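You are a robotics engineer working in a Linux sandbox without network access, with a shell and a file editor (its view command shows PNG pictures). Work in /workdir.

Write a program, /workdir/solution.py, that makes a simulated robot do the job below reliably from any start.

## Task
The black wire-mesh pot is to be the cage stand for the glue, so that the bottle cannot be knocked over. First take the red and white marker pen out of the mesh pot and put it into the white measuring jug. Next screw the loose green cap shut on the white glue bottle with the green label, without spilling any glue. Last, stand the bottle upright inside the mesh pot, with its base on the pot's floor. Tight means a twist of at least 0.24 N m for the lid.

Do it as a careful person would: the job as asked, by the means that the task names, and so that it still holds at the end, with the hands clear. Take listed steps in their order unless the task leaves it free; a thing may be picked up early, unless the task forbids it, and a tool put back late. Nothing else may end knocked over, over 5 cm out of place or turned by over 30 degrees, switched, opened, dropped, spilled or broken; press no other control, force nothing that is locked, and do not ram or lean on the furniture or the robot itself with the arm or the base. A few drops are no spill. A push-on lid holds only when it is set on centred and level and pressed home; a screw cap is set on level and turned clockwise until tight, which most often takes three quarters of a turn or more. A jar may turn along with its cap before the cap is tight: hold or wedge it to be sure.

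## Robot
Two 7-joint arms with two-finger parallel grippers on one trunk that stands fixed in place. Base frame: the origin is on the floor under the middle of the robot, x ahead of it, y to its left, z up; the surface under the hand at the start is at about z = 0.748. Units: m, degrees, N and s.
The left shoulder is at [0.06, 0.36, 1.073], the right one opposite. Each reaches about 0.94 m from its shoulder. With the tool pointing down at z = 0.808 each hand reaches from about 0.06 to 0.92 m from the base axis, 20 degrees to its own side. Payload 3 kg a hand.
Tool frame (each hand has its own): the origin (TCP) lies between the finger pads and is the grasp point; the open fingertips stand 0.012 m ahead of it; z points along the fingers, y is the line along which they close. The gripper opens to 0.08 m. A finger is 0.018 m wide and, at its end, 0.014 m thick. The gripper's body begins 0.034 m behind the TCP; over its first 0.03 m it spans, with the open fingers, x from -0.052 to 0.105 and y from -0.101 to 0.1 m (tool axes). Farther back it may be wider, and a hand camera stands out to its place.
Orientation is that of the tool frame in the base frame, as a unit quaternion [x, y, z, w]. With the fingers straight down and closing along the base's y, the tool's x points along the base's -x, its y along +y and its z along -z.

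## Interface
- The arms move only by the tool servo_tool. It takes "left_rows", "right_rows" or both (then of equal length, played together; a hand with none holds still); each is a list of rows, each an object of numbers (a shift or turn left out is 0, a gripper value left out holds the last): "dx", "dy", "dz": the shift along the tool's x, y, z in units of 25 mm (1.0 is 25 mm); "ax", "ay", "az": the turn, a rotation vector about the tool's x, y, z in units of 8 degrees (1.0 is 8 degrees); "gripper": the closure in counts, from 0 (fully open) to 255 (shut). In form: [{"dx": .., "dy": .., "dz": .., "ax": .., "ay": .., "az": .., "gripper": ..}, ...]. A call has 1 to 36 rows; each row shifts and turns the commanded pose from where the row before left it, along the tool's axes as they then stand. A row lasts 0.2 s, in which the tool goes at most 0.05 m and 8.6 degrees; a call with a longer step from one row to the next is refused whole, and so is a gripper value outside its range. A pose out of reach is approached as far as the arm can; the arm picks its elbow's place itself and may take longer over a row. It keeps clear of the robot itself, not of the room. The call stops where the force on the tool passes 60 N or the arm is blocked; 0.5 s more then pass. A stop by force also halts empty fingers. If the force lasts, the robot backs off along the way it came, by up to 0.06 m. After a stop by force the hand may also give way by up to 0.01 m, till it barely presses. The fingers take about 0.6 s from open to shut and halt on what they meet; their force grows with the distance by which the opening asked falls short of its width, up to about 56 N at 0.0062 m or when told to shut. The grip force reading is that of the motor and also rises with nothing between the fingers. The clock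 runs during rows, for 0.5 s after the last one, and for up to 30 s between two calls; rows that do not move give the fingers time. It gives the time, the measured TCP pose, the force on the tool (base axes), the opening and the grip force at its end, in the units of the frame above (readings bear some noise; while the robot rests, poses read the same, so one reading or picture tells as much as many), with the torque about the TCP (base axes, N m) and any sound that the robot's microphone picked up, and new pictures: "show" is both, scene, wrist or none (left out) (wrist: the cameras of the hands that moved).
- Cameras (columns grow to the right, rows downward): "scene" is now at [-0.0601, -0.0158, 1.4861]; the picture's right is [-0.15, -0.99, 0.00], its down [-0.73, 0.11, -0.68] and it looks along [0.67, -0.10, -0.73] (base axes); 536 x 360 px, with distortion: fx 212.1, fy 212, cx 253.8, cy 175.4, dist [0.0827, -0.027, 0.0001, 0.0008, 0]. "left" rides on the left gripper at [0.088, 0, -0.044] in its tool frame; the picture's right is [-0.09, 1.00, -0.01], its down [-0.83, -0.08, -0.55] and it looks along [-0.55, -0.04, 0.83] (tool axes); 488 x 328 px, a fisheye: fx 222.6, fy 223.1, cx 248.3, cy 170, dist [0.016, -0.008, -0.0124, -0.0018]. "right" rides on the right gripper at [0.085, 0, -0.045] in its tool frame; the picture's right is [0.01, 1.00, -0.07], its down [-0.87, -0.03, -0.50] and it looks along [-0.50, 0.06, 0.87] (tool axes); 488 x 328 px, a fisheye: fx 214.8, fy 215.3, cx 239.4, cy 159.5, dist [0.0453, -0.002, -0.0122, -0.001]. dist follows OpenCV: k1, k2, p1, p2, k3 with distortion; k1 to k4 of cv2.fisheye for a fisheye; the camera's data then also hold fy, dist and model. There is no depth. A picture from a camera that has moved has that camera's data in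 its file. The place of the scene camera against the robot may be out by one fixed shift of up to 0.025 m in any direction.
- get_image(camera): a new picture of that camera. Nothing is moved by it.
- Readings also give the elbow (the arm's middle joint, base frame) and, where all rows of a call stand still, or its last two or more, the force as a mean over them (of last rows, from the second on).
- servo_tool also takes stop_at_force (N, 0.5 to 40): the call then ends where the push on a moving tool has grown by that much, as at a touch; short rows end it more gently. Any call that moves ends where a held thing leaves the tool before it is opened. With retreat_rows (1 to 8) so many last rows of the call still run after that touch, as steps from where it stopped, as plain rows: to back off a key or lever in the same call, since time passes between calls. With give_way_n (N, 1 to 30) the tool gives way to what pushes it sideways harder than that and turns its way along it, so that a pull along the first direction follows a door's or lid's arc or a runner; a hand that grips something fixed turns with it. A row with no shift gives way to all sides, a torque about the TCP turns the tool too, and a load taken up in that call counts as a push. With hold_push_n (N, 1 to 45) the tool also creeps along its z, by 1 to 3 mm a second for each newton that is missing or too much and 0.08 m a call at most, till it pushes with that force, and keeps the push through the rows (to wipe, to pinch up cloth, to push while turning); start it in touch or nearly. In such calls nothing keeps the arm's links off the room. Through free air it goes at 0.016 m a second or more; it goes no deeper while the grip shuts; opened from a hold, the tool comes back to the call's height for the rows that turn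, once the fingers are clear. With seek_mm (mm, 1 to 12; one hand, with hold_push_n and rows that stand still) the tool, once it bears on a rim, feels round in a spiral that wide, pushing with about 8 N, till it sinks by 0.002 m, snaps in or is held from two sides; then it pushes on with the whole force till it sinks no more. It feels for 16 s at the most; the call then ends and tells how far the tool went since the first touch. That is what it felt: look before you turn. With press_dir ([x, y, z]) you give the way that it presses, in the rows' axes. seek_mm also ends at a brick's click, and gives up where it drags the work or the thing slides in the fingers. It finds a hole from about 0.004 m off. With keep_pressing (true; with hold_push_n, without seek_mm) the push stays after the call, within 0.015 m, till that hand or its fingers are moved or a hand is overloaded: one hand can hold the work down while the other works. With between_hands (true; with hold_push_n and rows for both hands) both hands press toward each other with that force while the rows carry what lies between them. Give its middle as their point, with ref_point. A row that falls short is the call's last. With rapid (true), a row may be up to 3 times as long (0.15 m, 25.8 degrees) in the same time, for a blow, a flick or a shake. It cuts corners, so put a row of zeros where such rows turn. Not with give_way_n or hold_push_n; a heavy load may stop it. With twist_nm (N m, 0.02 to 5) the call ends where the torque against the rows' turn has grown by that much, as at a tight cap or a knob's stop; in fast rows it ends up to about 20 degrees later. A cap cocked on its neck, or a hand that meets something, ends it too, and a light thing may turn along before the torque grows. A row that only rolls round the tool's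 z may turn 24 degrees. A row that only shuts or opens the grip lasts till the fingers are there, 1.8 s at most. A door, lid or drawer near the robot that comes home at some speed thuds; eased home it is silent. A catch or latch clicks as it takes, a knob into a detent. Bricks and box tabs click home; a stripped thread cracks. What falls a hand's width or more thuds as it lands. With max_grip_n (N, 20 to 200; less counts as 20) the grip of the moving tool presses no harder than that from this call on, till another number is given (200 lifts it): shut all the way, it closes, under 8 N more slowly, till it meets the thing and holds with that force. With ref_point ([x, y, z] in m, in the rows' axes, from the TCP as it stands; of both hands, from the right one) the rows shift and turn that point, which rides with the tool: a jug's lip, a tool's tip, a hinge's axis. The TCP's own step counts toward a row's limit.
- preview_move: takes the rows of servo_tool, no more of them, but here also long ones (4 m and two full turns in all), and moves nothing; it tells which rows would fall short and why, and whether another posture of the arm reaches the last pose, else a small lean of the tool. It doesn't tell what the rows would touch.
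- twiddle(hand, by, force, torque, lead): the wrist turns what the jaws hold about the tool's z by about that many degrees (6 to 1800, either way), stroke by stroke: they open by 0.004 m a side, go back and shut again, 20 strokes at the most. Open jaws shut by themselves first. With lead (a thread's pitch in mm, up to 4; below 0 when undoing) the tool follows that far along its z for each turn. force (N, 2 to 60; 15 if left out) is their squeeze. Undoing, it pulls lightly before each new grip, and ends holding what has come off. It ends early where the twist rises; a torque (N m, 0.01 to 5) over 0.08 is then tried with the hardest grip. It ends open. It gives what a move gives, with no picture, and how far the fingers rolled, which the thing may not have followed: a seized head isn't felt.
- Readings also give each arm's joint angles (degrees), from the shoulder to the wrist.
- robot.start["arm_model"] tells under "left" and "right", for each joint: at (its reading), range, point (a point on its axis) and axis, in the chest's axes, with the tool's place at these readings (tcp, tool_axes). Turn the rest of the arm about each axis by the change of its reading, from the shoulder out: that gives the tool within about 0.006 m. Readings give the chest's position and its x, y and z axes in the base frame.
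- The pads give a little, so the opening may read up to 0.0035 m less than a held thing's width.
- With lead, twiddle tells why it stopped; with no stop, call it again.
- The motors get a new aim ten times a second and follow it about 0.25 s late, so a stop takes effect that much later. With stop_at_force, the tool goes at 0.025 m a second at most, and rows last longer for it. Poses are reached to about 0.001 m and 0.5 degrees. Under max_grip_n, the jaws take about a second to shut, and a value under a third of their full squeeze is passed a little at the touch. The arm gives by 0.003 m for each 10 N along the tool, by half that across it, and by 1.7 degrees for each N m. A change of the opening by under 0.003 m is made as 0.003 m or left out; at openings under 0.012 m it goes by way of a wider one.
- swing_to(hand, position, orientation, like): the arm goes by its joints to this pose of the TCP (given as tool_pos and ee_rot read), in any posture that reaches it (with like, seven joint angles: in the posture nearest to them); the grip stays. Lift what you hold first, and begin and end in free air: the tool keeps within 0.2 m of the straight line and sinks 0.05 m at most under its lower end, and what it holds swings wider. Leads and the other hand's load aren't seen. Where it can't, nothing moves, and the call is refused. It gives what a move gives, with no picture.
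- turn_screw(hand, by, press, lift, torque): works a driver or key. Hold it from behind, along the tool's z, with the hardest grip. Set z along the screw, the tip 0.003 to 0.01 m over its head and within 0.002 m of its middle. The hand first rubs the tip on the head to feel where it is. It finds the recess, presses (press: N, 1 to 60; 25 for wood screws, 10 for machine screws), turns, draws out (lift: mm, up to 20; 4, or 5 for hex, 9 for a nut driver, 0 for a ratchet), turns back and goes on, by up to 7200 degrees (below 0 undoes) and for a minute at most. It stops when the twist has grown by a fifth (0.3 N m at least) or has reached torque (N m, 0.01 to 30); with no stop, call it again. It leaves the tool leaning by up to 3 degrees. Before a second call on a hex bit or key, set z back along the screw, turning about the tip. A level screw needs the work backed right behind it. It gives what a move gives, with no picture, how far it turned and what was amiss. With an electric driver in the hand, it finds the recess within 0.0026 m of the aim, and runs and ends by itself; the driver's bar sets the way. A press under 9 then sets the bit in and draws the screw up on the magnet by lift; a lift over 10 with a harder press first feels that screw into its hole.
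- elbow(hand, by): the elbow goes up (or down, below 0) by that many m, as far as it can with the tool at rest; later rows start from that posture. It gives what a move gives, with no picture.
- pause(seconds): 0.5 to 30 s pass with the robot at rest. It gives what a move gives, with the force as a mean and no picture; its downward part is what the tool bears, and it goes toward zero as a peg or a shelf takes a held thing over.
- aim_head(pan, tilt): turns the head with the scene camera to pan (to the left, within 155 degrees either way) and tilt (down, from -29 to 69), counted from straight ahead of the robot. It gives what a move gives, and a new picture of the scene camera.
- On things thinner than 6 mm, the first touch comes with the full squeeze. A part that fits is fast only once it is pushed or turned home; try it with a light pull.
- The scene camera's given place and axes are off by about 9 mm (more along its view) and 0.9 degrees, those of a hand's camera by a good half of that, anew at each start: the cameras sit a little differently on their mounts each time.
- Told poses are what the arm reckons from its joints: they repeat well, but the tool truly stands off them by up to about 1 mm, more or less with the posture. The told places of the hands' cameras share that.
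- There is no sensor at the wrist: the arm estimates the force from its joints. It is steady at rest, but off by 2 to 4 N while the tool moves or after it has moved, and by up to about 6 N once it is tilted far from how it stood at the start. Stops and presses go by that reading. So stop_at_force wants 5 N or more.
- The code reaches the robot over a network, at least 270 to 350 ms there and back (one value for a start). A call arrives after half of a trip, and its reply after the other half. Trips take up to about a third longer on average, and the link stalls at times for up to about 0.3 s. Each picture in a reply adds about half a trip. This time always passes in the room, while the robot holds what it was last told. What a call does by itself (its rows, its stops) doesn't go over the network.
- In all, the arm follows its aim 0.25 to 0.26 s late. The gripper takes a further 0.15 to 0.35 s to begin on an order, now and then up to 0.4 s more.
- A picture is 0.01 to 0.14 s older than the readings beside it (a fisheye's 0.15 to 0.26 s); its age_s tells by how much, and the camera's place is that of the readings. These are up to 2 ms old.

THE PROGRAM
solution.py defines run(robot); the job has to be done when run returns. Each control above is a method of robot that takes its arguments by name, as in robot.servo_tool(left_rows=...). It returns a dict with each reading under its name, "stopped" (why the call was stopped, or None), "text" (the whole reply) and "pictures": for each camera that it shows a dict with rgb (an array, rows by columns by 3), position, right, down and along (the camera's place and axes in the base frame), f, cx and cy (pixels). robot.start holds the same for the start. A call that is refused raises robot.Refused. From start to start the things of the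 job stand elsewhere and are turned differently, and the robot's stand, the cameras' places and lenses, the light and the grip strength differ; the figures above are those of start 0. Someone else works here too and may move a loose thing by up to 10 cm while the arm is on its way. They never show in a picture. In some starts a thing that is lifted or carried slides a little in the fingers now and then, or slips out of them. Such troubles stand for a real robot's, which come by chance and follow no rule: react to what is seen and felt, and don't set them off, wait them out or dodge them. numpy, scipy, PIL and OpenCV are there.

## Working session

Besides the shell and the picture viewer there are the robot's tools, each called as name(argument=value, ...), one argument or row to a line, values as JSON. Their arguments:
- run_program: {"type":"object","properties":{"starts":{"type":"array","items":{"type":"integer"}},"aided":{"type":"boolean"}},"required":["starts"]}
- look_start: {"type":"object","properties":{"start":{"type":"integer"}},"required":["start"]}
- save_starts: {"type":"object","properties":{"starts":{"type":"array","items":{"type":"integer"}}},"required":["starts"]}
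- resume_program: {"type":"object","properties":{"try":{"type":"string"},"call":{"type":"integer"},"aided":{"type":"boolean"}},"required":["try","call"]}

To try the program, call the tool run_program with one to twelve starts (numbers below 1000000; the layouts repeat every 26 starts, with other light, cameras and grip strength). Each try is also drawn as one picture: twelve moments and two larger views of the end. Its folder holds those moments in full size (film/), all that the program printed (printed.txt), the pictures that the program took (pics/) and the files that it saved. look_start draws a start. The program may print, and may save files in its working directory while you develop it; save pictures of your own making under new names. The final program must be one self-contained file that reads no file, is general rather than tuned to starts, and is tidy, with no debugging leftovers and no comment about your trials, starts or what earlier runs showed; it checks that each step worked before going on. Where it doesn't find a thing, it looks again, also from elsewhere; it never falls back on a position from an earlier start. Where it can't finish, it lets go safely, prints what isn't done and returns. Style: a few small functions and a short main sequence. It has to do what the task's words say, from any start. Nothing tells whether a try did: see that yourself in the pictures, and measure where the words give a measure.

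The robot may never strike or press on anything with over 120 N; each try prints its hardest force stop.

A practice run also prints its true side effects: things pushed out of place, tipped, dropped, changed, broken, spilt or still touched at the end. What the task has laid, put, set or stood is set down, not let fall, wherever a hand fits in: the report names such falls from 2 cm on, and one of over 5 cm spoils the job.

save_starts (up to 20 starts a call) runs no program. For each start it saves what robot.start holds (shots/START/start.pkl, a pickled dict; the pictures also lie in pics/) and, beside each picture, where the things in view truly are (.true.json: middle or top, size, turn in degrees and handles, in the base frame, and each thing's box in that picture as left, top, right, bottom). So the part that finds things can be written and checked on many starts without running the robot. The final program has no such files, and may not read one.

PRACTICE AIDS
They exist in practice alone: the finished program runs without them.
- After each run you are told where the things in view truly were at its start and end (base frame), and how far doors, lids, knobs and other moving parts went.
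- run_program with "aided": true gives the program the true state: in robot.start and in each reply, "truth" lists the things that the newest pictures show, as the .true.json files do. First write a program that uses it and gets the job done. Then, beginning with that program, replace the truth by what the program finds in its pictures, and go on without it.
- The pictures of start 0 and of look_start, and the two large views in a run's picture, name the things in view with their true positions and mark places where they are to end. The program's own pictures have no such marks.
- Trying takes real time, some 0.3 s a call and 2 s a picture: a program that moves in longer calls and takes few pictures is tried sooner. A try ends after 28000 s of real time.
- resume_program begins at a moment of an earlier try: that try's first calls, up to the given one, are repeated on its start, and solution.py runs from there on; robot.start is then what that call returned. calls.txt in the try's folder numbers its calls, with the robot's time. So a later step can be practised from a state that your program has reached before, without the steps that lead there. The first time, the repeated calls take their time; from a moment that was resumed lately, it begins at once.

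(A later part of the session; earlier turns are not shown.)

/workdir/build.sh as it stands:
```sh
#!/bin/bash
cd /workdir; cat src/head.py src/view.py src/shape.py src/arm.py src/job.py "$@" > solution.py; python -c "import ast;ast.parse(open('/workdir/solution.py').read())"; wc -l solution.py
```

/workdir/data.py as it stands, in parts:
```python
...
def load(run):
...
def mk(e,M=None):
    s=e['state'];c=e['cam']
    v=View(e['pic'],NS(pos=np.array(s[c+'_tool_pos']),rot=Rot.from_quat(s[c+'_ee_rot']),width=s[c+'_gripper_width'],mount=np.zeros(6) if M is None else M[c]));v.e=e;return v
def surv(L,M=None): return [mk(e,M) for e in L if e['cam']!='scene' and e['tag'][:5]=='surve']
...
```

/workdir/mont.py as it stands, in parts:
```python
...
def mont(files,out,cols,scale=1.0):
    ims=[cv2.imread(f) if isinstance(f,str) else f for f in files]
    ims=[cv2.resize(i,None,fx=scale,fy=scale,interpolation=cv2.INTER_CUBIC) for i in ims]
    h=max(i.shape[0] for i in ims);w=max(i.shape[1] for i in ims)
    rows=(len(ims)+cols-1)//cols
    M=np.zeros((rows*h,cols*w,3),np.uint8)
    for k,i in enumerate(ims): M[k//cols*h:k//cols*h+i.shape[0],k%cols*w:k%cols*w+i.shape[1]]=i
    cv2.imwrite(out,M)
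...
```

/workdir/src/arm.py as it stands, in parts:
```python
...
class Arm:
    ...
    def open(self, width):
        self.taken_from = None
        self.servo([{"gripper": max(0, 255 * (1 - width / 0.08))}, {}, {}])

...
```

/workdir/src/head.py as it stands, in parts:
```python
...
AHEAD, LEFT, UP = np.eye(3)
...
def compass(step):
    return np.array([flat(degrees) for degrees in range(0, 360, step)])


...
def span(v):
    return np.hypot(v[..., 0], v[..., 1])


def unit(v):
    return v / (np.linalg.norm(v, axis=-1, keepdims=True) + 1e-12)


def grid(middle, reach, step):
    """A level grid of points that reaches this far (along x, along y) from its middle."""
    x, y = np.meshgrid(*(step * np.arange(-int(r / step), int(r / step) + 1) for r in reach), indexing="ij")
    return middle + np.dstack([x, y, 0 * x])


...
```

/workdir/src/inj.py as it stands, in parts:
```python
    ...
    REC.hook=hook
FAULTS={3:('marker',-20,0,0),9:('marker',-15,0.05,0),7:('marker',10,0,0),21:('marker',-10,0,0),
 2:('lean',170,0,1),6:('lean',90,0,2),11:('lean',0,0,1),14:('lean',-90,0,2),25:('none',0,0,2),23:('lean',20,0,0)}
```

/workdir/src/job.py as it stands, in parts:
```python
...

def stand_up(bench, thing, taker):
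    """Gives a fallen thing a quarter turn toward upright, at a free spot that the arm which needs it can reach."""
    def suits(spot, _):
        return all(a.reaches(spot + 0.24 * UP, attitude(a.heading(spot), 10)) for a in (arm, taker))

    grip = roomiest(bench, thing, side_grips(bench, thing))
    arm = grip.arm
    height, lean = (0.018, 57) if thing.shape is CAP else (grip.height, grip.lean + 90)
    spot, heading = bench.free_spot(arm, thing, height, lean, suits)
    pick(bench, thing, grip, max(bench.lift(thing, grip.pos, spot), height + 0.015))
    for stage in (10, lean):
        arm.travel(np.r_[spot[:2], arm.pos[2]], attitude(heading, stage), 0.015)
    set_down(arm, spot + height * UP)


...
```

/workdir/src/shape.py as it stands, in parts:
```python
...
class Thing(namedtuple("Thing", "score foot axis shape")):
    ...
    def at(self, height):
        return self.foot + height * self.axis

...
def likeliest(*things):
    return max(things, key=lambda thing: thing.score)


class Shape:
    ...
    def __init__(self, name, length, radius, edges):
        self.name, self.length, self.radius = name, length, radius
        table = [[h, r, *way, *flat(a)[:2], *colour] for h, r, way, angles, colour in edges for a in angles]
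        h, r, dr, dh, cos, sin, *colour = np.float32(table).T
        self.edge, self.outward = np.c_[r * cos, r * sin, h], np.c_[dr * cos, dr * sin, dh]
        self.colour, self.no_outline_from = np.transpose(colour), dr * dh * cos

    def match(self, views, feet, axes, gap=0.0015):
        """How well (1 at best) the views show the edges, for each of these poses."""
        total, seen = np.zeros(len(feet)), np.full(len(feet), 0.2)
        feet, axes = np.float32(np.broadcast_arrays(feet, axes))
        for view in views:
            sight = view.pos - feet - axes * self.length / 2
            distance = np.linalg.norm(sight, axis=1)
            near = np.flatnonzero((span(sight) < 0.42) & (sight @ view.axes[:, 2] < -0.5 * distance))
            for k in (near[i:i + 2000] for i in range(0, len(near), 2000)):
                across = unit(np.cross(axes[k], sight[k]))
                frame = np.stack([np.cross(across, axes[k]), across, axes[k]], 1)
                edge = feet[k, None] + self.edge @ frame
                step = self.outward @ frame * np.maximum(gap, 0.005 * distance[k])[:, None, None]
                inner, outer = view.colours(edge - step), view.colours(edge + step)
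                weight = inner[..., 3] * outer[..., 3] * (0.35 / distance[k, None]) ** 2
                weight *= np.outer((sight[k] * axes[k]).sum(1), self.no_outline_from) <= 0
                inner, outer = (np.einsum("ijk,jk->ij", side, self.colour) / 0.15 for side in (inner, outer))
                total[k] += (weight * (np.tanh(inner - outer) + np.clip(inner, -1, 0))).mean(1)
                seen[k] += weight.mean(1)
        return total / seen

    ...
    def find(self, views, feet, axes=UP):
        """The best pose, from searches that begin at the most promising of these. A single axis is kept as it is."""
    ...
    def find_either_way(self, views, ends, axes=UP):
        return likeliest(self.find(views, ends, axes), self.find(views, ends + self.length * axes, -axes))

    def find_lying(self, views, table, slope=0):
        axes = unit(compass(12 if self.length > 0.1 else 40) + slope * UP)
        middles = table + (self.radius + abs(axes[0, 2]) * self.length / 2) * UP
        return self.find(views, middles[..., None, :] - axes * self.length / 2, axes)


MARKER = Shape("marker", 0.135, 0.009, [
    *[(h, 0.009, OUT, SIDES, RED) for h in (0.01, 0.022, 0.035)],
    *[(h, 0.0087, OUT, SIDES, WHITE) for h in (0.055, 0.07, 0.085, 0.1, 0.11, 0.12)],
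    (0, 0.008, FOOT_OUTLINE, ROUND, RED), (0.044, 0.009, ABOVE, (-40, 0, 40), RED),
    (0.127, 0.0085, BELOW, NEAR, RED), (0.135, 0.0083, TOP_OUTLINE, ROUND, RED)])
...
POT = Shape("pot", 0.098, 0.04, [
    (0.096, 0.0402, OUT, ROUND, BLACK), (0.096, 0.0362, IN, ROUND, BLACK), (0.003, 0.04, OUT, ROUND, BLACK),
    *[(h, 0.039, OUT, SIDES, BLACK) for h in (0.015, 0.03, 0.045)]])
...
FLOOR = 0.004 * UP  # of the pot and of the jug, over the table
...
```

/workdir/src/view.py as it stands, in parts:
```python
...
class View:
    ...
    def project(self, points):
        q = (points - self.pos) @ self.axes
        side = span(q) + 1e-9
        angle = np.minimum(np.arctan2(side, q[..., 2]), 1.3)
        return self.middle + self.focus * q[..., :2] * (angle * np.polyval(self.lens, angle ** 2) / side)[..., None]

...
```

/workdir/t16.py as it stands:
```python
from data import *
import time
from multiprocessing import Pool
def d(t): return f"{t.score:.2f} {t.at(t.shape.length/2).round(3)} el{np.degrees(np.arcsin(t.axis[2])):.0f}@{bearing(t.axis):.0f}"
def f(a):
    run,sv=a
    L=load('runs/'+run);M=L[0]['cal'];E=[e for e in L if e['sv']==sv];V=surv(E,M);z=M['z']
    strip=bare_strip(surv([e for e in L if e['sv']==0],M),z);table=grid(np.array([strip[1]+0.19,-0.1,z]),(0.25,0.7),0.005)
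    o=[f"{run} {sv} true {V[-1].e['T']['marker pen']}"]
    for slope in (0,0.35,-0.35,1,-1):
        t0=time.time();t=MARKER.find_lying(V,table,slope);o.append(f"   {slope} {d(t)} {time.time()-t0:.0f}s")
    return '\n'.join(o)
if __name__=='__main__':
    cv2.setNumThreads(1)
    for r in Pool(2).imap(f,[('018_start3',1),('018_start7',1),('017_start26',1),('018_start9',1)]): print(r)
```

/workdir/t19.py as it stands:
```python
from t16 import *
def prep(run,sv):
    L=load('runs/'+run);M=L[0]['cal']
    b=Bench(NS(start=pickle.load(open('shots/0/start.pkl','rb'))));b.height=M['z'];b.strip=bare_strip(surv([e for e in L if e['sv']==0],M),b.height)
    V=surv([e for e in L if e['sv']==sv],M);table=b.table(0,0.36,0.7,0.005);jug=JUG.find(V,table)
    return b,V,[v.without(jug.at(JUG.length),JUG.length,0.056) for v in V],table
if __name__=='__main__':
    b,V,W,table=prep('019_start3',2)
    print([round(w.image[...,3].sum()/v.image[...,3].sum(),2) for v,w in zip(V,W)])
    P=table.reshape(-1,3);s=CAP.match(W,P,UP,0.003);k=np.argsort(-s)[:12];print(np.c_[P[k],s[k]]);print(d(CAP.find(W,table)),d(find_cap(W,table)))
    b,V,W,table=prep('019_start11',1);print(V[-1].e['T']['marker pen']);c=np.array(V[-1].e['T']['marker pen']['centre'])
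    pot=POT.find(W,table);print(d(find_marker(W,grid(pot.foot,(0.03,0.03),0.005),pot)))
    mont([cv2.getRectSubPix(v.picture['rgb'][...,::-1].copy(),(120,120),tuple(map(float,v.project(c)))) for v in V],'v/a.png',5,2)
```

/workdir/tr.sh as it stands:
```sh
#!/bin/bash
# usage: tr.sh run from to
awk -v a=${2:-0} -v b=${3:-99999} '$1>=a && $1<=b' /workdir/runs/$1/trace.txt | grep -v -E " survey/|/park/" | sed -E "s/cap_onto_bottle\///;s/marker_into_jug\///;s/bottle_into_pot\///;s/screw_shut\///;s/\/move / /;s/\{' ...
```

View /workdir/v/a.png

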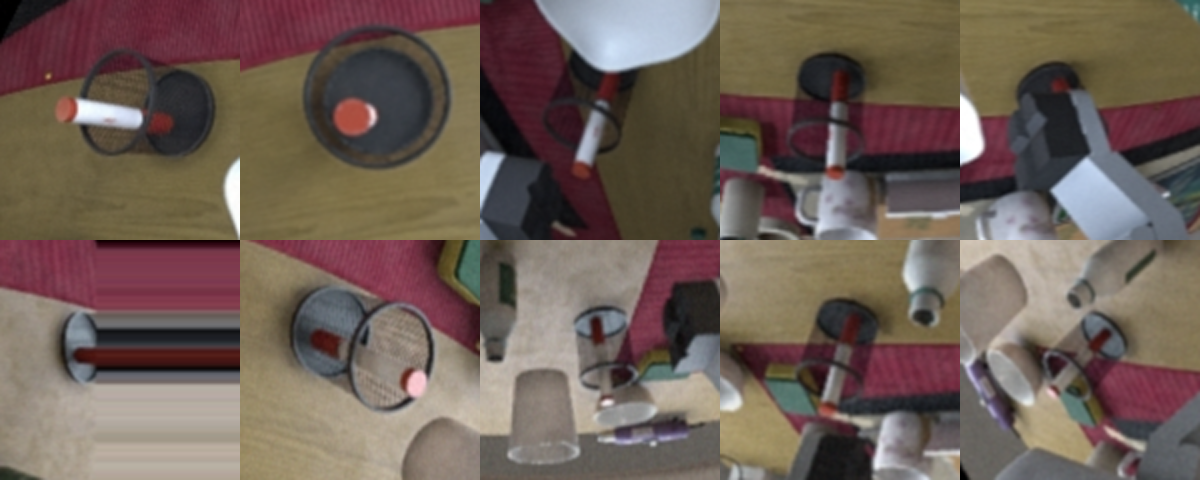

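```bash
cd /workdir && python - <<'E'
s=open('src/shape.py').read()
s=s.replace('''        self.colour, self.no_outline_from = np.transpose(colour), dr * dh * cos
''','''        self.colour, self.no_outline_from = np.transpose(colour), dr * dh * cos
        self.on_flank = (h > 0.005) & (h < length - 0.005) & (length > 10 * radius)
''').replace('''                across = unit(np.cross(axes[k], sight[k]))
''','''                across, along = unit(np.cross(axes[k], sight[k])), (sight[k] * axes[k]).sum(1) / distance[k]
''').replace('''                weight *= np.outer((sight[k] * axes[k]).sum(1), self.no_outline_from) <= 0
''','''                weight *= (np.outer(along, self.no_outline_from) <= 0) & ~np.outer(abs(along) > 0.96, self.on_flank)
''')
open('src/shape.py','w').write(s)
E
cat > t20.py <<'E'
from t19 import *
def f(a):
    run,sv=a.split(':');b,V,W,table=prep(run,int(sv));pot=POT.find(W,table)
    t=likeliest(MARKER.find_either_way(W, table + FLOOR / 2), MARKER.find_either_way(W, pot.foot + 2 * FLOOR - 0.025 * compass(6), unit(UP + 0.55 * compass(6))))
    return f"{a} {t.score:.2f} e{span(t.at(0.0675)-V[-1].e['T']['marker pen']['centre'])*1000:.0f} t{np.degrees(np.arccos(t.axis[2])):.0f}"
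if __name__=='__main__':
    cv2.setNumThreads(1);print(*Pool(2).map(f,sys.argv[1:]),sep=' | ')
E
python t20.py $(for r in runs/01[789]*; do echo ${r#runs/}:0; done) 019_start11:{1,2,3} 018_start11:{1,2} 019_start{2,6,14,23}:1 019_start3:{1,2,3} 019_start{7,9,21}:1 019_start{7,9}:2 017_start26:1
```

```text
017_start0:0 0.87 e1 t0 | 017_start12:0 0.67 e1 t0 | 017_start15:0 0.65 e2 t0 | 017_start17:0 0.77 e1 t0 | 017_start19:0 0.76 e2 t27 | 017_start22:0 0.68 e2 t0 | 017_start24:0 0.77 e1 t0 | 017_start25:0 0.69 e2 t0 | 017_start26:0 0.80 e2 t0 | 017_start4:0 0.58 e1 t0 | 017_start5:0 0.71 e1 t0 | 017_start8:0 0.70 e1 t0 | 018_start1:0 0.76 e1 t0 | 018_start11:0 0.67 e2 t0 | 018_start14:0 0.63 e1 t0 | 018_start16:0 0.69 e1 t0 | 018_start23:0 0.56 e1 t0 | 018_start25:0 0.69 e2 t0 | 018_start3:0 0.73 e2 t0 | 018_start6:0 0.66 e1 t0 | 018_start7:0 0.72 e1 t0 | 018_start9:0 0.81 e1 t0 | 019_start11:0 0.67 e3 t0 | 019_start14:0 0.65 e1 t0 | 019_start2:0 0.52 e1 t0 | 019_start21:0 0.86 e1 t0 | 019_start23:0 0.59 e2 t0 | 019_start25:0 0.69 e2 t0 | 019_start3:0 0.75 e2 t0 | 019_start6:0 0.68 e1 t0 | 019_start7:0 0.75 e1 t0 | 019_start9:0 0.80 e1 t0 | 019_start11:1 0.60 e2 t0 | 019_start11:2 0.63 e3 t0 | 019_start11:3 0.69 e3 t0 | 018_start11:1 0.58 e0 t22 | 018_start11:2 0.63 e1 t21 | 019_start2:1 0.72 e1 t24 | 019_start6:1 0.74 e2 t24 | 019_start14:1 0.58 e2 t22 | 019_start23:1 0.78 e1 t22 | 019_start3:1 0.07 e914 t0 | 019_start3:2 0.13 e459 t180 | 019_start3:3 0.62 e2 t0 | 019_start7:1 0.22 e401 t180 | 019_start9:1 0.07 e59 t0 | 019_start21:1 0.18 e57 t0 | 019_start7:2 0.48 e1 t0 | 019_start9:2 0.75 e2 t0 | 017_start26:1 0.19 e324 t0
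```

```bash
cd /workdir && python - <<'E'
import glob,re
for r in sorted(glob.glob('runs/01[6789]*')):
    o=[];n=0
    for l in open(r+'/trace.txt'):
        if 'twist_nm' in l:
            m=re.search(r'stopped in row (\d+)',l);z=re.search(r'\} \[[-\d.]+, [-\d.]+, ([\d.]+)',l)[1]
            n+=4*int(m[1]) if m else (72 if o else 36);o.append(z)
    if o: print(r[5:],n,end=' | ')
E
python - <<'E'
s=open('/workdir/src/inj.py').read()
s=s[:s.index('FAULTS={')]+"""FAULTS={3:('marker',-20,0,0),7:('marker',10,0,0),21:('marker',-10,0,0),1:('marker',-10,0,0),13:('marker',10,0,0),5:('marker',-5,0,0),
 2:('cock',8,0,0),6:('cock',-15,0,0),14:('none',0,0,2),25:('none',0,0,2),9:('none',0,0,1),16:('lean',0,0,0)}
"""
open('/workdir/src/inj.py','w').write(s)
E
./build.sh src/rec.py src/inj.py; (python plan2.py lm; python plan.py | grep -c True) & python plan2.py ic sc; wait
```

```text
016_start10 292 | 016_start13 276 | 016_start17 280 | 016_start23 268 | 017_start12 280 | 017_start15 276 | 017_start17 272 | 017_start19 280 | 017_start22 280 | 017_start24 280 | 017_start25 280 | 017_start4 280 | 017_start5 280 | 017_start8 268 | 018_start1 280 | 018_start11 280 | 018_start14 276 | 018_start16 284 | 018_start23 280 | 018_start25 284 | 018_start6 280 | 019_start11 276 | 019_start2 280 | 019_start23 280 | 019_start25 276 | 019_start6 280 | 019_start9 276 | 933 solution.py
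lm {'ok2': 124, 'no hand gets at the marker': 26}
25
ic {'ok3': 134, 'ok4': 9, 'no hand gets at the cap': 4, 'there is no free spot for the bottle': 2, 'there is no free spot for the cap': 1}
sc {'ok2': 124, 'no hand gets at the cap': 12, 'ok3': 11, 'there is no free spot for the cap': 1, 'there is no free spot for the bottle': 2}
```

run_program(
  starts=[3,7,21,1,13,5,2,6,14,25,9,16],
  aided=true,
)

```text
start 3: the program ran to its end; ended at 963 s after 467 calls; force stops 0; side effects: none; picture: runs/020_start3/film.png
truly, at the start (base frame, m): marker pen middle [0.584, -0.197, 0.813], turned 139.0 degrees; measuring jug middle [0.638, -0.417, 0.814], turned 131.0 degrees; glue bottle middle [0.59, -0.014, 0.811], turned 2.0 degrees; pen pot top [0.599, -0.189, 0.746], turned 33.0 degrees
truly, at the end (base frame, m): marker pen middle [0.643, -0.429, 0.813], turned 61.0 degrees; measuring jug middle [0.638, -0.417, 0.814], turned 131.0 degrees; glue bottle middle [0.599, -0.19, 0.815], turned -11.0 degrees; pen pot top [0.599, -0.189, 0.746], turned 33.0 degrees; lid middle [0.599, -0.19, 0.879], turned -30.0 degrees; pen pot middle [0.599, -0.189, 0.791], turned 33.0 degrees; sponge middle [0.792, -0.364, 0.761]; rinsing bowl middle [0.84, -0.542, 0.774], turned -63.0 degrees
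truly, parts that move: heat tool switch slides from 0 (shut) to 14 (open) mm: 0 at the start, 0 to 0 on the way, 0 at the end; paint box lid turns from 0 (shut) to 122 (open) degrees: 122 at the start, 122 to 122 on the way, 122 at the end; art book cover turns from 0 (shut) to 180 (open) degrees: -0 at the start, -0 to -0 on the way, -0 at the end
INJECT 3 ('marker', -20, 0, 0)
Trouble: a thing slipped out of the right hand at [ 0.6421 -0.3293  1.0445]
The cap is tightened with 0.49 N m.
The job is done.

start 7: the program ran to its end; ended at 580 s after 252 calls; force stops 0; side effects: pen pot marker4 on the floor; picture: runs/020_start7/film.png
truly, at the start (base frame, m): marker pen middle [0.67, -0.116, 0.83], turned 177.0 degrees; measuring jug middle [0.717, -0.421, 0.831], turned 105.0 degrees; glue bottle middle [0.658, 0.074, 0.827], turned 134.0 degrees; pen pot top [0.678, -0.101, 0.762], turned 70.0 degrees; pen pot middle [0.678, -0.101, 0.807], turned 70.0 degrees; lid middle [0.667, 0.287, 0.766], turned -36.0 degrees
truly, at the end (base frame, m): marker pen middle [0.456, -0.305, 0.016], turned 169.0 degrees; measuring jug middle [0.717, -0.421, 0.831], turned 105.0 degrees; glue bottle middle [0.658, 0.074, 0.827], turned 134.0 degrees; pen pot top [0.678, -0.101, 0.762], turned 70.0 degrees; lid middle [0.667, 0.287, 0.766], turned -36.0 degrees
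truly, parts that move: heat tool switch slides from 0 (shut) to 14 (open) mm: 0 at the start, 0 to 0 on the way, 0 at the end; paint box lid turns from 0 (shut) to 122 (open) degrees: 122 at the start, 122 to 122 on the way, 122 at the end
INJECT 7 ('marker', 10, 0, 0)
Trouble: a thing slipped out of the right hand at [ 0.7498 -0.2843  1.0599]
Trouble: the marker is not to be seen
Trouble: the marker is not to be seen
Trouble: the marker is not to be seen
Trouble: the marker is not to be seen
Not done: marker into jug, cap onto bottle, bottle into pot

start 21: the program ran to its end; ended at 560 s after 251 calls; force stops 0; side effects: none; picture: runs/020_start21/film.png
truly, at the start (base frame, m): marker pen middle [0.686, -0.109, 0.816], turned -105.0 degrees; measuring jug middle [0.705, -0.334, 0.817], turned -138.0 degrees; glue bottle middle [0.723, 0.105, 0.814], turned -6.0 degrees; pen pot top [0.673, -0.098, 0.749], turned 148.0 degrees; pen pot middle [0.673, -0.098, 0.794], turned 148.0 degrees; lid middle [0.738, 0.267, 0.753], turned -82.0 degrees
truly, at the end (base frame, m): marker pen middle [0.826, -0.269, 0.756], turned 167.0 degrees; measuring jug middle [0.705, -0.334, 0.817], turned -138.0 degrees; glue bottle middle [0.723, 0.105, 0.814], turned -6.0 degrees; pen pot top [0.673, -0.098, 0.749], turned 148.0 degrees; lid middle [0.738, 0.267, 0.753], turned -82.0 degrees
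truly, parts that move: heat tool switch slides from 0 (shut) to 14 (open) mm: 0 at the start, 0 to 0 on the way, 0 at the end; paint box lid turns from 0 (shut) to 122 (open) degrees: 122 at the start, 122 to 122 on the way, 122 at the end
INJECT 21 ('marker', -10, 0, 0)
Trouble: a thing slipped out of the right hand at [ 0.7397 -0.2241  1.047 ]
Trouble: no hand gets at the marker
Trouble: no hand gets at the marker
Trouble: no hand gets at the marker
Trouble: no hand gets at the marker
Not done: marker into jug, cap onto bottle, bottle into pot

start 1: the program ran to its end; ended at 1314 s after 571 calls; force stops 0; side effects: none; picture: runs/020_start1/film.png
truly, at the start (base frame, m): marker pen middle [0.823, 0.02, 0.826], turned -50.0 degrees; measuring jug middle [0.662, -0.371, 0.827], turned -58.0 degrees; glue bottle middle [0.672, -0.103, 0.824], turned 119.0 degrees; pen pot top [0.807, 0.015, 0.759], turned -156.0 degrees; lid middle [0.7, 0.246, 0.763], turned -94.0 degrees; pen pot middle [0.807, 0.015, 0.804], turned -156.0 degrees
truly, at the end (base frame, m): marker pen middle [0.65, 0.03, 0.764], turned -133.0 degrees; measuring jug middle [0.662, -0.371, 0.827], turned -58.0 degrees; glue bottle middle [0.672, -0.103, 0.824], turned 119.0 degrees; pen pot top [0.811, 0.014, 0.759], turned -156.0 degrees; lid middle [0.7, 0.246, 0.763], turned -94.0 degrees; rinsing bowl middle [0.885, -0.483, 0.785], turned -145.0 degrees; sponge middle [0.87, -0.339, 0.774]
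truly, parts that move: heat tool switch slides from 0 (shut) to 14 (open) mm: 0 at the start, 0 to 0 on the way, 0 at the end; paint box lid turns from 0 (shut) to 122 (open) degrees: 122 at the start, 122 to 122 on the way, 122 at the end
INJECT 1 ('marker', -10, 0, 0)
Trouble: a thing slipped out of the right hand at [ 0.7529 -0.178   1.0558]
Trouble: the marker is no longer where it was
Trouble: the marker is no longer where it was
Trouble: the marker is no longer where it was
Trouble: a thing slipped out of the right hand at [0.731  0.0404 0.9408]
Trouble: a thing slipped out of the right hand at [0.7253 0.025  1.0567]
Trouble: a thing slipped out of the left hand at [0.7109 0.0937 0.9018]
Trouble: a thing slipped out of the left hand at [0.6631 0.0438 0.8488]
Trouble: the marker is no longer where it was
Not done: marker into jug, cap onto bottle, bottle into pot

start 13: the program ran to its end; ended at 565 s after 248 calls; force stops 0; side effects: none; picture: runs/020_start13/film.png
truly, at the start (base frame, m): marker pen middle [0.605, -0.244, 0.83], turned -127.0 degrees; measuring jug middle [0.627, -0.462, 0.831], turned 126.0 degrees; glue bottle middle [0.728, -0.13, 0.827], turned -146.0 degrees; pen pot top [0.596, -0.229, 0.762], turned 127.0 degrees; pen pot middle [0.596, -0.229, 0.807], turned 127.0 degrees; lid middle [0.703, 0.227, 0.766], turned -82.0 degrees
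truly, at the end (base frame, m): marker pen middle [-0.012, -0.203, 0.055], turned -15.0 degrees; measuring jug middle [0.627, -0.462, 0.831], turned 126.0 degrees; glue bottle middle [0.728, -0.13, 0.827], turned -146.0 degrees; pen pot top [0.596, -0.229, 0.762], turned 127.0 degrees; pen pot middle [0.596, -0.229, 0.807], turned 127.0 degrees; lid middle [0.703, 0.227, 0.766], turned -82.0 degrees; rinsing bowl middle [0.847, -0.474, 0.788], turned -132.0 degrees
truly, parts that move: heat tool switch slides from 0 (shut) to 14 (open) mm: 0 at the start, 0 to 0 on the way, 0 at the end; paint box lid turns from 0 (shut) to 122 (open) degrees: 122 at the start, 122 to 122 on the way, 122 at the end
INJECT 13 ('marker', 10, 0, 0)
Trouble: a thing slipped out of the right hand at [ 0.66   -0.3762  1.0594]
Trouble: the marker is not to be seen
Trouble: the marker is not to be seen
Trouble: the marker is not to be seen
Trouble: the marker is not to be seen
Not done: marker into jug, cap onto bottle, bottle into pot

start 5: the program ran to its end; ended at 796 s after 398 calls; force stops 0; side effects: none; picture: runs/020_start5/film.png
truly, at the start (base frame, m): marker pen middle [0.687, -0.036, 0.814], turned 135.0 degrees; measuring jug middle [0.629, -0.414, 0.815], turned 18.0 degrees; glue bottle middle [0.596, 0.202, 0.812], turned 75.0 degrees; pen pot top [0.703, -0.03, 0.747], turned 29.0 degrees; lid middle [0.67, 0.199, 0.751], turned -113.0 degrees
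truly, at the end (base frame, m): marker pen middle [0.611, -0.418, 0.814], turned 108.0 degrees; measuring jug middle [0.629, -0.414, 0.815], turned 18.0 degrees; glue bottle middle [0.702, -0.031, 0.816], turned 63.0 degrees; pen pot top [0.703, -0.03, 0.747], turned 29.0 degrees
truly, parts that move: heat tool switch slides from 0 (shut) to 14 (open) mm: 0 at the start, 0 to 0 on the way, 0 at the end; paint box lid turns from 0 (shut) to 122 (open) degrees: 122 at the start, 122 to 122 on the way, 122 at the end; art book cover turns from 0 (shut) to 180 (open) degrees: -0 at the start, -0 to -0 on the way, -0 at the end
INJECT 5 ('marker', -5, 0, 0)
Trouble: a thing slipped out of the right hand at [ 0.6752 -0.2432  1.0443]
The cap is tightened with 0.51 N m.
The job is done.

start 2: the program ran to its end; ended at 719 s after 339 calls; force stops 0; side effects: none; picture: runs/020_start2/film.png
truly, at the start (base frame, m): marker pen middle [0.722, 0.04, 0.816], turned -154.0 degrees; measuring jug middle [0.706, -0.366, 0.817], turned 39.0 degrees; glue bottle middle [0.647, -0.055, 0.813], turned 134.0 degrees; pen pot top [0.721, 0.056, 0.748], turned 99.0 degrees; lid middle [0.702, 0.249, 0.752], turned -87.0 degrees
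truly, at the end (base frame, m): marker pen middle [0.696, -0.377, 0.816], turned 173.0 degrees; measuring jug middle [0.706, -0.366, 0.817], turned 39.0 degrees; glue bottle middle [0.721, 0.057, 0.817], turned 139.0 degrees; pen pot top [0.722, 0.058, 0.748], turned 99.0 degrees; lid middle [0.721, 0.057, 0.882], turned 2.0 degrees
truly, parts that move: heat tool switch slides from 0 (shut) to 14 (open) mm: 0 at the start, 0 to 0 on the way, 0 at the end; paint box lid turns from 0 (shut) to 122 (open) degrees: 122 at the start, 122 to 122 on the way, 122 at the end; art book cover turns from 0 (shut) to 180 (open) degrees: -0 at the start, -0 to -0 on the way, -0 at the end
INJECT 2 ('cock', 8, 0, 0)
The cap is tightened with 0.42 N m.
The job is done.

start 6: the program ran to its end; ended at 719 s after 366 calls; force stops 0; side effects: none; picture: runs/020_start6/film.png
truly, at the start (base frame, m): marker pen middle [0.742, -0.157, 0.816], turned -70.0 degrees; measuring jug middle [0.735, -0.358, 0.817], turned 139.0 degrees; glue bottle middle [0.747, 0.184, 0.813], turned 38.0 degrees; pen pot top [0.726, -0.156, 0.748], turned -177.0 degrees
truly, at the end (base frame, m): marker pen middle [0.749, -0.369, 0.816], turned -113.0 degrees; measuring jug middle [0.735, -0.358, 0.817], turned 139.0 degrees; glue bottle middle [0.725, -0.157, 0.817], turned 15.0 degrees; pen pot top [0.726, -0.156, 0.748], turned -177.0 degrees; lid middle [0.725, -0.157, 0.882], turned 28.0 degrees; pen pot middle [0.726, -0.156, 0.793], turned -177.0 degrees
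truly, parts that move: heat tool switch slides from 0 (shut) to 14 (open) mm: 0 at the start, 0 to 0 on the way, 0 at the end; paint box lid turns from 0 (shut) to 122 (open) degrees: 122 at the start, 122 to 122 on the way, 122 at the end; art book cover turns from 0 (shut) to 180 (open) degrees: -0 at the start, -0 to -0 on the way, -0 at the end
INJECT 6 ('cock', -15, 0, 0)
The cap is tightened with 0.65 N m.
The job is done.

start 14: the program ran to its end; ended at 1239 s after 629 calls; force stops 0; side effects: none; picture: runs/020_start14/film.png
truly, at the start (base frame, m): marker pen middle [0.758, -0.041, 0.815], turned 90.0 degrees; measuring jug middle [0.728, -0.389, 0.816], turned -88.0 degrees; glue bottle middle [0.631, 0.154, 0.813], turned 149.0 degrees; pen pot top [0.773, -0.048, 0.748], turned -16.0 degrees
truly, at the end (base frame, m): marker pen middle [0.725, -0.376, 0.815], turned 68.0 degrees; measuring jug middle [0.728, -0.389, 0.816], turned -88.0 degrees; glue bottle middle [0.772, -0.047, 0.817], turned 131.0 degrees; pen pot top [0.773, -0.048, 0.748], turned -16.0 degrees
truly, parts that move: heat tool switch slides from 0 (shut) to 14 (open) mm: 0 at the start, 0 to 0 on the way, 0 at the end; paint box lid turns from 0 (shut) to 122 (open) degrees: 122 at the start, 122 to 122 on the way, 122 at the end; art book cover turns from 0 (shut) to 180 (open) degrees: -0 at the start, -0 to -0 on the way, -0 at the end
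INJECT 14 ('none', 0, 0, 2)
Trouble: a thing slipped out of the right hand at [ 0.7577 -0.0432  1.0496]
Trouble: a thing slipped out of the left hand at [0.7206 0.3823 0.839 ]
The cap is tightened with 0.48 N m.
The job is done.

start 25: the program ran to its end; ended at 958 s after 470 calls; force stops 0; side effects: none; picture: runs/020_start25/film.png
truly, at the start (base frame, m): marker pen middle [0.79, -0.353, 0.814], turned 73.0 degrees; measuring jug middle [0.709, -0.517, 0.815], turned 2.0 degrees; glue bottle middle [0.718, 0.085, 0.811], turned 7.0 degrees; pen pot top [0.803, -0.364, 0.746], turned -33.0 degrees; lid middle [0.653, 0.276, 0.75], turned -66.0 degrees; pen pot middle [0.803, -0.364, 0.791], turned -33.0 degrees
truly, at the end (base frame, m): marker pen middle [0.692, -0.517, 0.814], turned 41.0 degrees; measuring jug middle [0.709, -0.517, 0.815], turned 2.0 degrees; glue bottle middle [0.802, -0.365, 0.815], turned -28.0 degrees; pen pot top [0.803, -0.364, 0.746], turned -33.0 degrees; lid middle [0.802, -0.365, 0.88], turned -131.0 degrees; pen pot middle [0.803, -0.364, 0.791], turned -33.0 degrees; felt pen middle [0.874, 0.45, 0.75], turned -87.0 degrees
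truly, parts that move: heat tool switch slides from 0 (shut) to 14 (open) mm: 0 at the start, 0 to 0 on the way, 0 at the end; paint box lid turns from 0 (shut) to 122 (open) degrees: 122 at the start, 122 to 122 on the way, 122 at the end; art book cover turns from 0 (shut) to 180 (open) degrees: -0 at the start, -0 to -0 on the way, -0 at the end
INJECT 25 ('none', 0, 0, 2)
Trouble: the right hand does not get to [0.64 0.09 0.81]
The cap is tightened with 0.59 N m.
The job is done.

start 9: the program ran to its end; ended at 1087 s after 524 calls; force stops 0; side effects: none; picture: runs/020_start9/film.png
truly, at the start (base frame, m): marker pen middle [0.64, -0.16, 0.82], turned 53.0 degrees; measuring jug middle [0.656, -0.463, 0.821], turned -141.0 degrees; glue bottle middle [0.747, -0.019, 0.818], turned 98.0 degrees; pen pot top [0.648, -0.175, 0.753], turned -54.0 degrees; lid middle [0.679, 0.189, 0.757], turned -113.0 degrees; pen pot middle [0.648, -0.175, 0.798], turned -54.0 degrees
truly, at the end (base frame, m): marker pen middle [0.669, -0.455, 0.82], turned 94.0 degrees; measuring jug middle [0.656, -0.463, 0.821], turned -141.0 degrees; glue bottle middle [0.646, -0.176, 0.822], turned 88.0 degrees; pen pot top [0.648, -0.175, 0.753], turned -54.0 degrees; lid middle [0.646, -0.176, 0.886], turned 4.0 degrees; pen pot middle [0.648, -0.175, 0.798], turned -54.0 degrees
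truly, parts that move: paint box lid turns from 0 (shut) to 122 (open) degrees: 122 at the start, 122 to 122 on the way, 122 at the end; heat tool switch slides from 0 (shut) to 14 (open) mm: 0 at the start, 0 to 0 on the way, 0 at the end; art book cover turns from 0 (shut) to 180 (open) degrees: -0 at the start, -0 to -0 on the way, -0 at the end
INJECT 9 ('none', 0, 0, 1)
The cap is tightened with 0.54 N m.
The job is done.

start 16: the program ran to its end; ended at 816 s after 403 calls; force stops 0; side effects: none; picture: runs/020_start16/film.png
truly, at the start (base frame, m): marker pen middle [0.762, -0.291, 0.821], turned -166.0 degrees; measuring jug middle [0.612, -0.418, 0.822], turned 60.0 degrees; glue bottle middle [0.644, 0.067, 0.819], turned -88.0 degrees; pen pot top [0.765, -0.274, 0.754], turned 88.0 degrees; lid middle [0.651, 0.272, 0.758], turned -85.0 degrees; pen pot middle [0.765, -0.274, 0.799], turned 88.0 degrees
truly, at the end (base frame, m): marker pen middle [0.602, -0.433, 0.822], turned 164.0 degrees; measuring jug middle [0.612, -0.418, 0.822], turned 60.0 degrees; glue bottle middle [0.769, -0.274, 0.823], turned -117.0 degrees; pen pot top [0.765, -0.274, 0.754], turned 88.0 degrees; lid middle [0.769, -0.274, 0.887], turned -30.0 degrees; pen pot middle [0.765, -0.274, 0.799], turned 88.0 degrees; rinsing bowl middle [0.825, -0.429, 0.782], turned -145.0 degrees
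truly, parts that move: heat tool switch slides from 0 (shut) to 14 (open) mm: 0 at the start, 0 to 0 on the way, 0 at the end; paint box lid turns from 0 (shut) to 122 (open) degrees: 122 at the start, 122 to 122 on the way, 122 at the end; art book cover turns from 0 (shut) to 180 (open) degrees: -0 at the start, -0 to -0 on the way, -0 at the end
INJECT 16 ('lean', 0, 0, 0)
Trouble: injected
The cap is tightened with 0.52 N m.
The job is done.
```

```bash
cd /workdir && ./tr.sh 020_start1 40 600 | grep -E "SURVEY|GRIP|RECH|stand_up/set_down/touch|left the" | sed -E "s/'(jug|pot|bottle|cap) [^']*',?//g" | cut -c1-150; python - <<'E'
from t16 import *
import re
L=load('runs/020_start1');M=L[0]['cal'];z=M['z'];ims=[]
for sv in range(1,11):
    E=[e for e in L if e['sv']==sv];V=surv(E,M)
    P=[e for e in E if 'stand_up' in e['tag']]
    if not P: continue
    c=np.array(V[-1].e['T']['marker pen']['centre']);c[2]=z
    t=MARKER.find_lying(V,grid(c,(0.011,0.011),0.005));print(sv,d(t),c)
    for e in P:
        v=mk(e,M);s=MARKER.find([v],grid(t.foot,(0.04,0.04),0.005),t.axis);print('   ',e['n'],d(s),(s.foot-t.foot).round(4),e['T']['marker pen']['centre'],e['T']['marker pen']['yaw'])
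        im=e['pic']['rgb'][...,::-1].copy()
        for q,c in((t,(0,255,0)),(s,(255,255,0))):
            for p in v.project(np.array([q.at(h) for h in(0,0.044,0.135)])): cv2.circle(im,tuple(int(x) for x in p),2,c,-1)
        ims.append(im)
mont(ims[:6],'v/a.png',3)
E
```

```text
41 RECHECK marker 0.90 (0.821,0.018) e3
94 SURVEY 0.7551 False ['marker 0.72 (0.828,-0.186) e2 tilt90@-5',]
94 GRIP ('right',-12,-20,0.1,199)
98 RECHECK marker 0.68 (0.829,-0.185) e1 tilt90@-5
147 SURVEY 0.7551 False ['marker 0.72 (0.828,-0.187) e3 tilt90@-6',]
147 GRIP ('right',-12,-20,0.1,200)
151 RECHECK marker 0.69 (0.831,-0.186) e4 tilt90@-6
201 SURVEY 0.7551 False ['marker 0.74 (0.828,-0.186) e2 tilt90@-6',]
201 GRIP ('right',-12,-20,0.1,199)
205 RECHECK marker 0.65 (0.830,-0.186) e3 tilt90@-6
255 SURVEY 0.7551 False ['marker 0.69 (0.828,-0.185) e1 tilt88@-4',]
255 GRIP ('right',-12,-20,0.1,198)
259 RECHECK marker 0.70 (0.830,-0.186) e3 tilt88@-4
261 RECHECK marker 0.68 (0.829,-0.184) e1 tilt88@-4
266 625.2 stand_up/travel r  [0.731,0.0404,0.9408] w 0.0074 0.1 F [-1.7,-1.6,-1.6] Mz -0.01 -0.1 q [14,51,28,67,-33,62,-119] STOP 15 held thing left t
312 SURVEY 0.7551 False ['marker 0.90 (0.677,0.102) e1 tilt90@-179',]
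312 GRIP ('left',-14,-20,0.1,205)
316 RECHECK marker 0.79 (0.675,0.102) e2 tilt90@-179
318 RECHECK marker 0.85 (0.676,0.102) e1 tilt90@-179
326 771.6 stand_up/set_down/touch l [0.7249,0.1026,0.8556] w 0.0157 34.2 F [-4.2,-0.6,3.7] Mz -0.09 -0.12 q [1,42,27,109,-138,52,-38] STOP 12 force on
327 773.1 stand_up/set_down/touch l [0.7242,0.1027,0.8554] w 0.0157 34.3 F [-5.0,-1.2,4.4] Mz -0.03 -0.12 q [1,42,27,109,-139,53,-37] STOP 3 force on 
378 SURVEY 0.7551 False ['marker 0.71 (0.734,0.103) e1',]
378 GRIP ('right',17,16,0.126,15)
382 RECHECK marker 0.85 (0.734,0.104) e1
384 RECHECK marker 0.90 (0.735,0.104) e1
389 900.1 put_into/fetch/travel r  [0.7253,0.025,1.0567] w 0.0048 0.0 F [-1.9,-0.2,-0.1] Mz 0.01 -0.2 q [19,34,16,78,-17,55,-155] STOP 6 held thing le
437 SURVEY 0.7551 False ['marker 0.90 (0.714,0.129) e1 tilt90@96',]
437 GRIP ('left',-3,-10,0.1,112)
440 RECHECK marker 0.82 (0.715,0.130) e2 tilt90@96
442 RECHECK marker 0.79 (0.715,0.130) e2 tilt90@96
446 1030.0 stand_up/travel l  [0.7109,0.0937,0.9018] w 0.0026 0.6 F [-2.9,-0.2,3.4] Mz -0.03 -0.14 q [11,36,13,94,-13,46,-113] STOP 8 held thing left 
493 SURVEY 0.7551 False ['marker 0.88 (0.698,0.084) e1 tilt90@49',]
493 GRIP ('left',-4,-20,0.123,257)
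498 RECHECK marker 0.81 (0.699,0.084) e1 tilt90@49
500 RECHECK marker 0.68 (0.699,0.086) e3 tilt90@49
503 1161.7 stand_up/pick/pick l  [0.6631,0.0438,0.8488] w 0.0 0.1 F [-2.9,-2.6,2.6] Mz -0.32 -0.1 q [26,38,5,98,-33,45,102] STOP 4 held thing left the
551 SURVEY 0.7551 False ['marker 0.88 (0.707,0.074) e1 tilt90@50',]
551 GRIP ('left',-5,-20,0.123,258)
555 RECHECK marker 0.81 (0.708,0.074) e1 tilt90@50
1 0.72 [ 0.829 -0.185  0.766] el-0@-4 [ 0.828  -0.184   0.7551]
    98 0.68 [ 0.829 -0.185  0.766] el-0@-4 [ 0.0004 -0.0001  0.    ] [0.828, -0.184, 0.765] 175.0
    100 0.51 [ 0.845 -0.186  0.766] el-0@-4 [ 0.0169 -0.0005  0.    ] [0.828, -0.184, 0.765] 175.0
2 0.71 [ 0.828 -0.187  0.765] el0@-6 [ 0.828  -0.184   0.7551]
    151 0.69 [ 0.831 -0.186  0.765] el0@-6 [0.0034 0.0006 0.    ] [0.828, -0.184, 0.765] 175.0
    153 0.52 [ 0.846 -0.186  0.765] el0@-6 [0.0183 0.0004 0.    ] [0.828, -0.184, 0.765] 175.0
3 0.73 [ 0.828 -0.186  0.766] el-0@-6 [ 0.828  -0.184   0.7551]
    205 0.65 [ 0.83  -0.186  0.766] el-0@-6 [ 0.0021 -0.0006  0.    ] [0.828, -0.184, 0.765] 175.0
    207 0.52 [ 0.844 -0.186  0.766] el-0@-6 [ 0.0162 -0.0003  0.    ] [0.828, -0.184, 0.765] 175.0
4 0.69 [ 0.828 -0.185  0.767] el2@-4 [ 0.828  -0.184   0.7551]
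    259 0.71 [ 0.83  -0.186  0.767] el2@-4 [ 0.0016 -0.0007  0.    ] [0.828, -0.184, 0.765] 175.0
    261 0.72 [ 0.829 -0.185  0.767] el2@-4 [0.0008 0.0003 0.    ] [0.828, -0.184, 0.765] 175.0
5 0.89 [0.677 0.102 0.765] el-0@-179 [0.677  0.103  0.7551]
    316 0.79 [0.675 0.102 0.765] el-0@-179 [-0.0012 -0.      0.    ] [0.677, 0.103, 0.763] 1.0
    318 0.85 [0.676 0.102 0.765] el-0@-179 [-0.0003  0.0002  0.    ] [0.677, 0.103, 0.763] 1.0
7 0.90 [0.714 0.129 0.765] el-0@95 [0.715  0.128  0.7551]
    440 0.82 [0.715 0.13  0.765] el-0@95 [0.0004 0.0002 0.    ] [0.715, 0.128, 0.765] -85.0
    442 0.80 [0.715 0.13  0.765] el-0@95 [0.0006 0.0001 0.    ] [0.715, 0.128, 0.765] -85.0
8 0.88 [0.698 0.084 0.765] el-0@49 [0.698  0.083  0.7551]
    498 0.81 [0.699 0.084 0.765] el-0@49 [0.0005 0.0001 0.    ] [0.698, 0.083, 0.765] -132.0
    500 0.67 [0.699 0.086 0.765] el-0@49 [0.0013 0.0018 0.    ] [0.698, 0.083, 0.765] -132.0
9 0.88 [0.707 0.074 0.765] el-0@50 [0.708  0.073  0.7551]
    555 0.81 [0.708 0.074 0.765] el-0@50 [ 0.0007 -0.0003  0.    ] [0.708, 0.073, 0.764] -131.0
    557 0.11 [0.669 0.053 0.765] el-0@50 [-0.0381 -0.0214  0.    ] [0.65, 0.03, 0.764] -133.0
```

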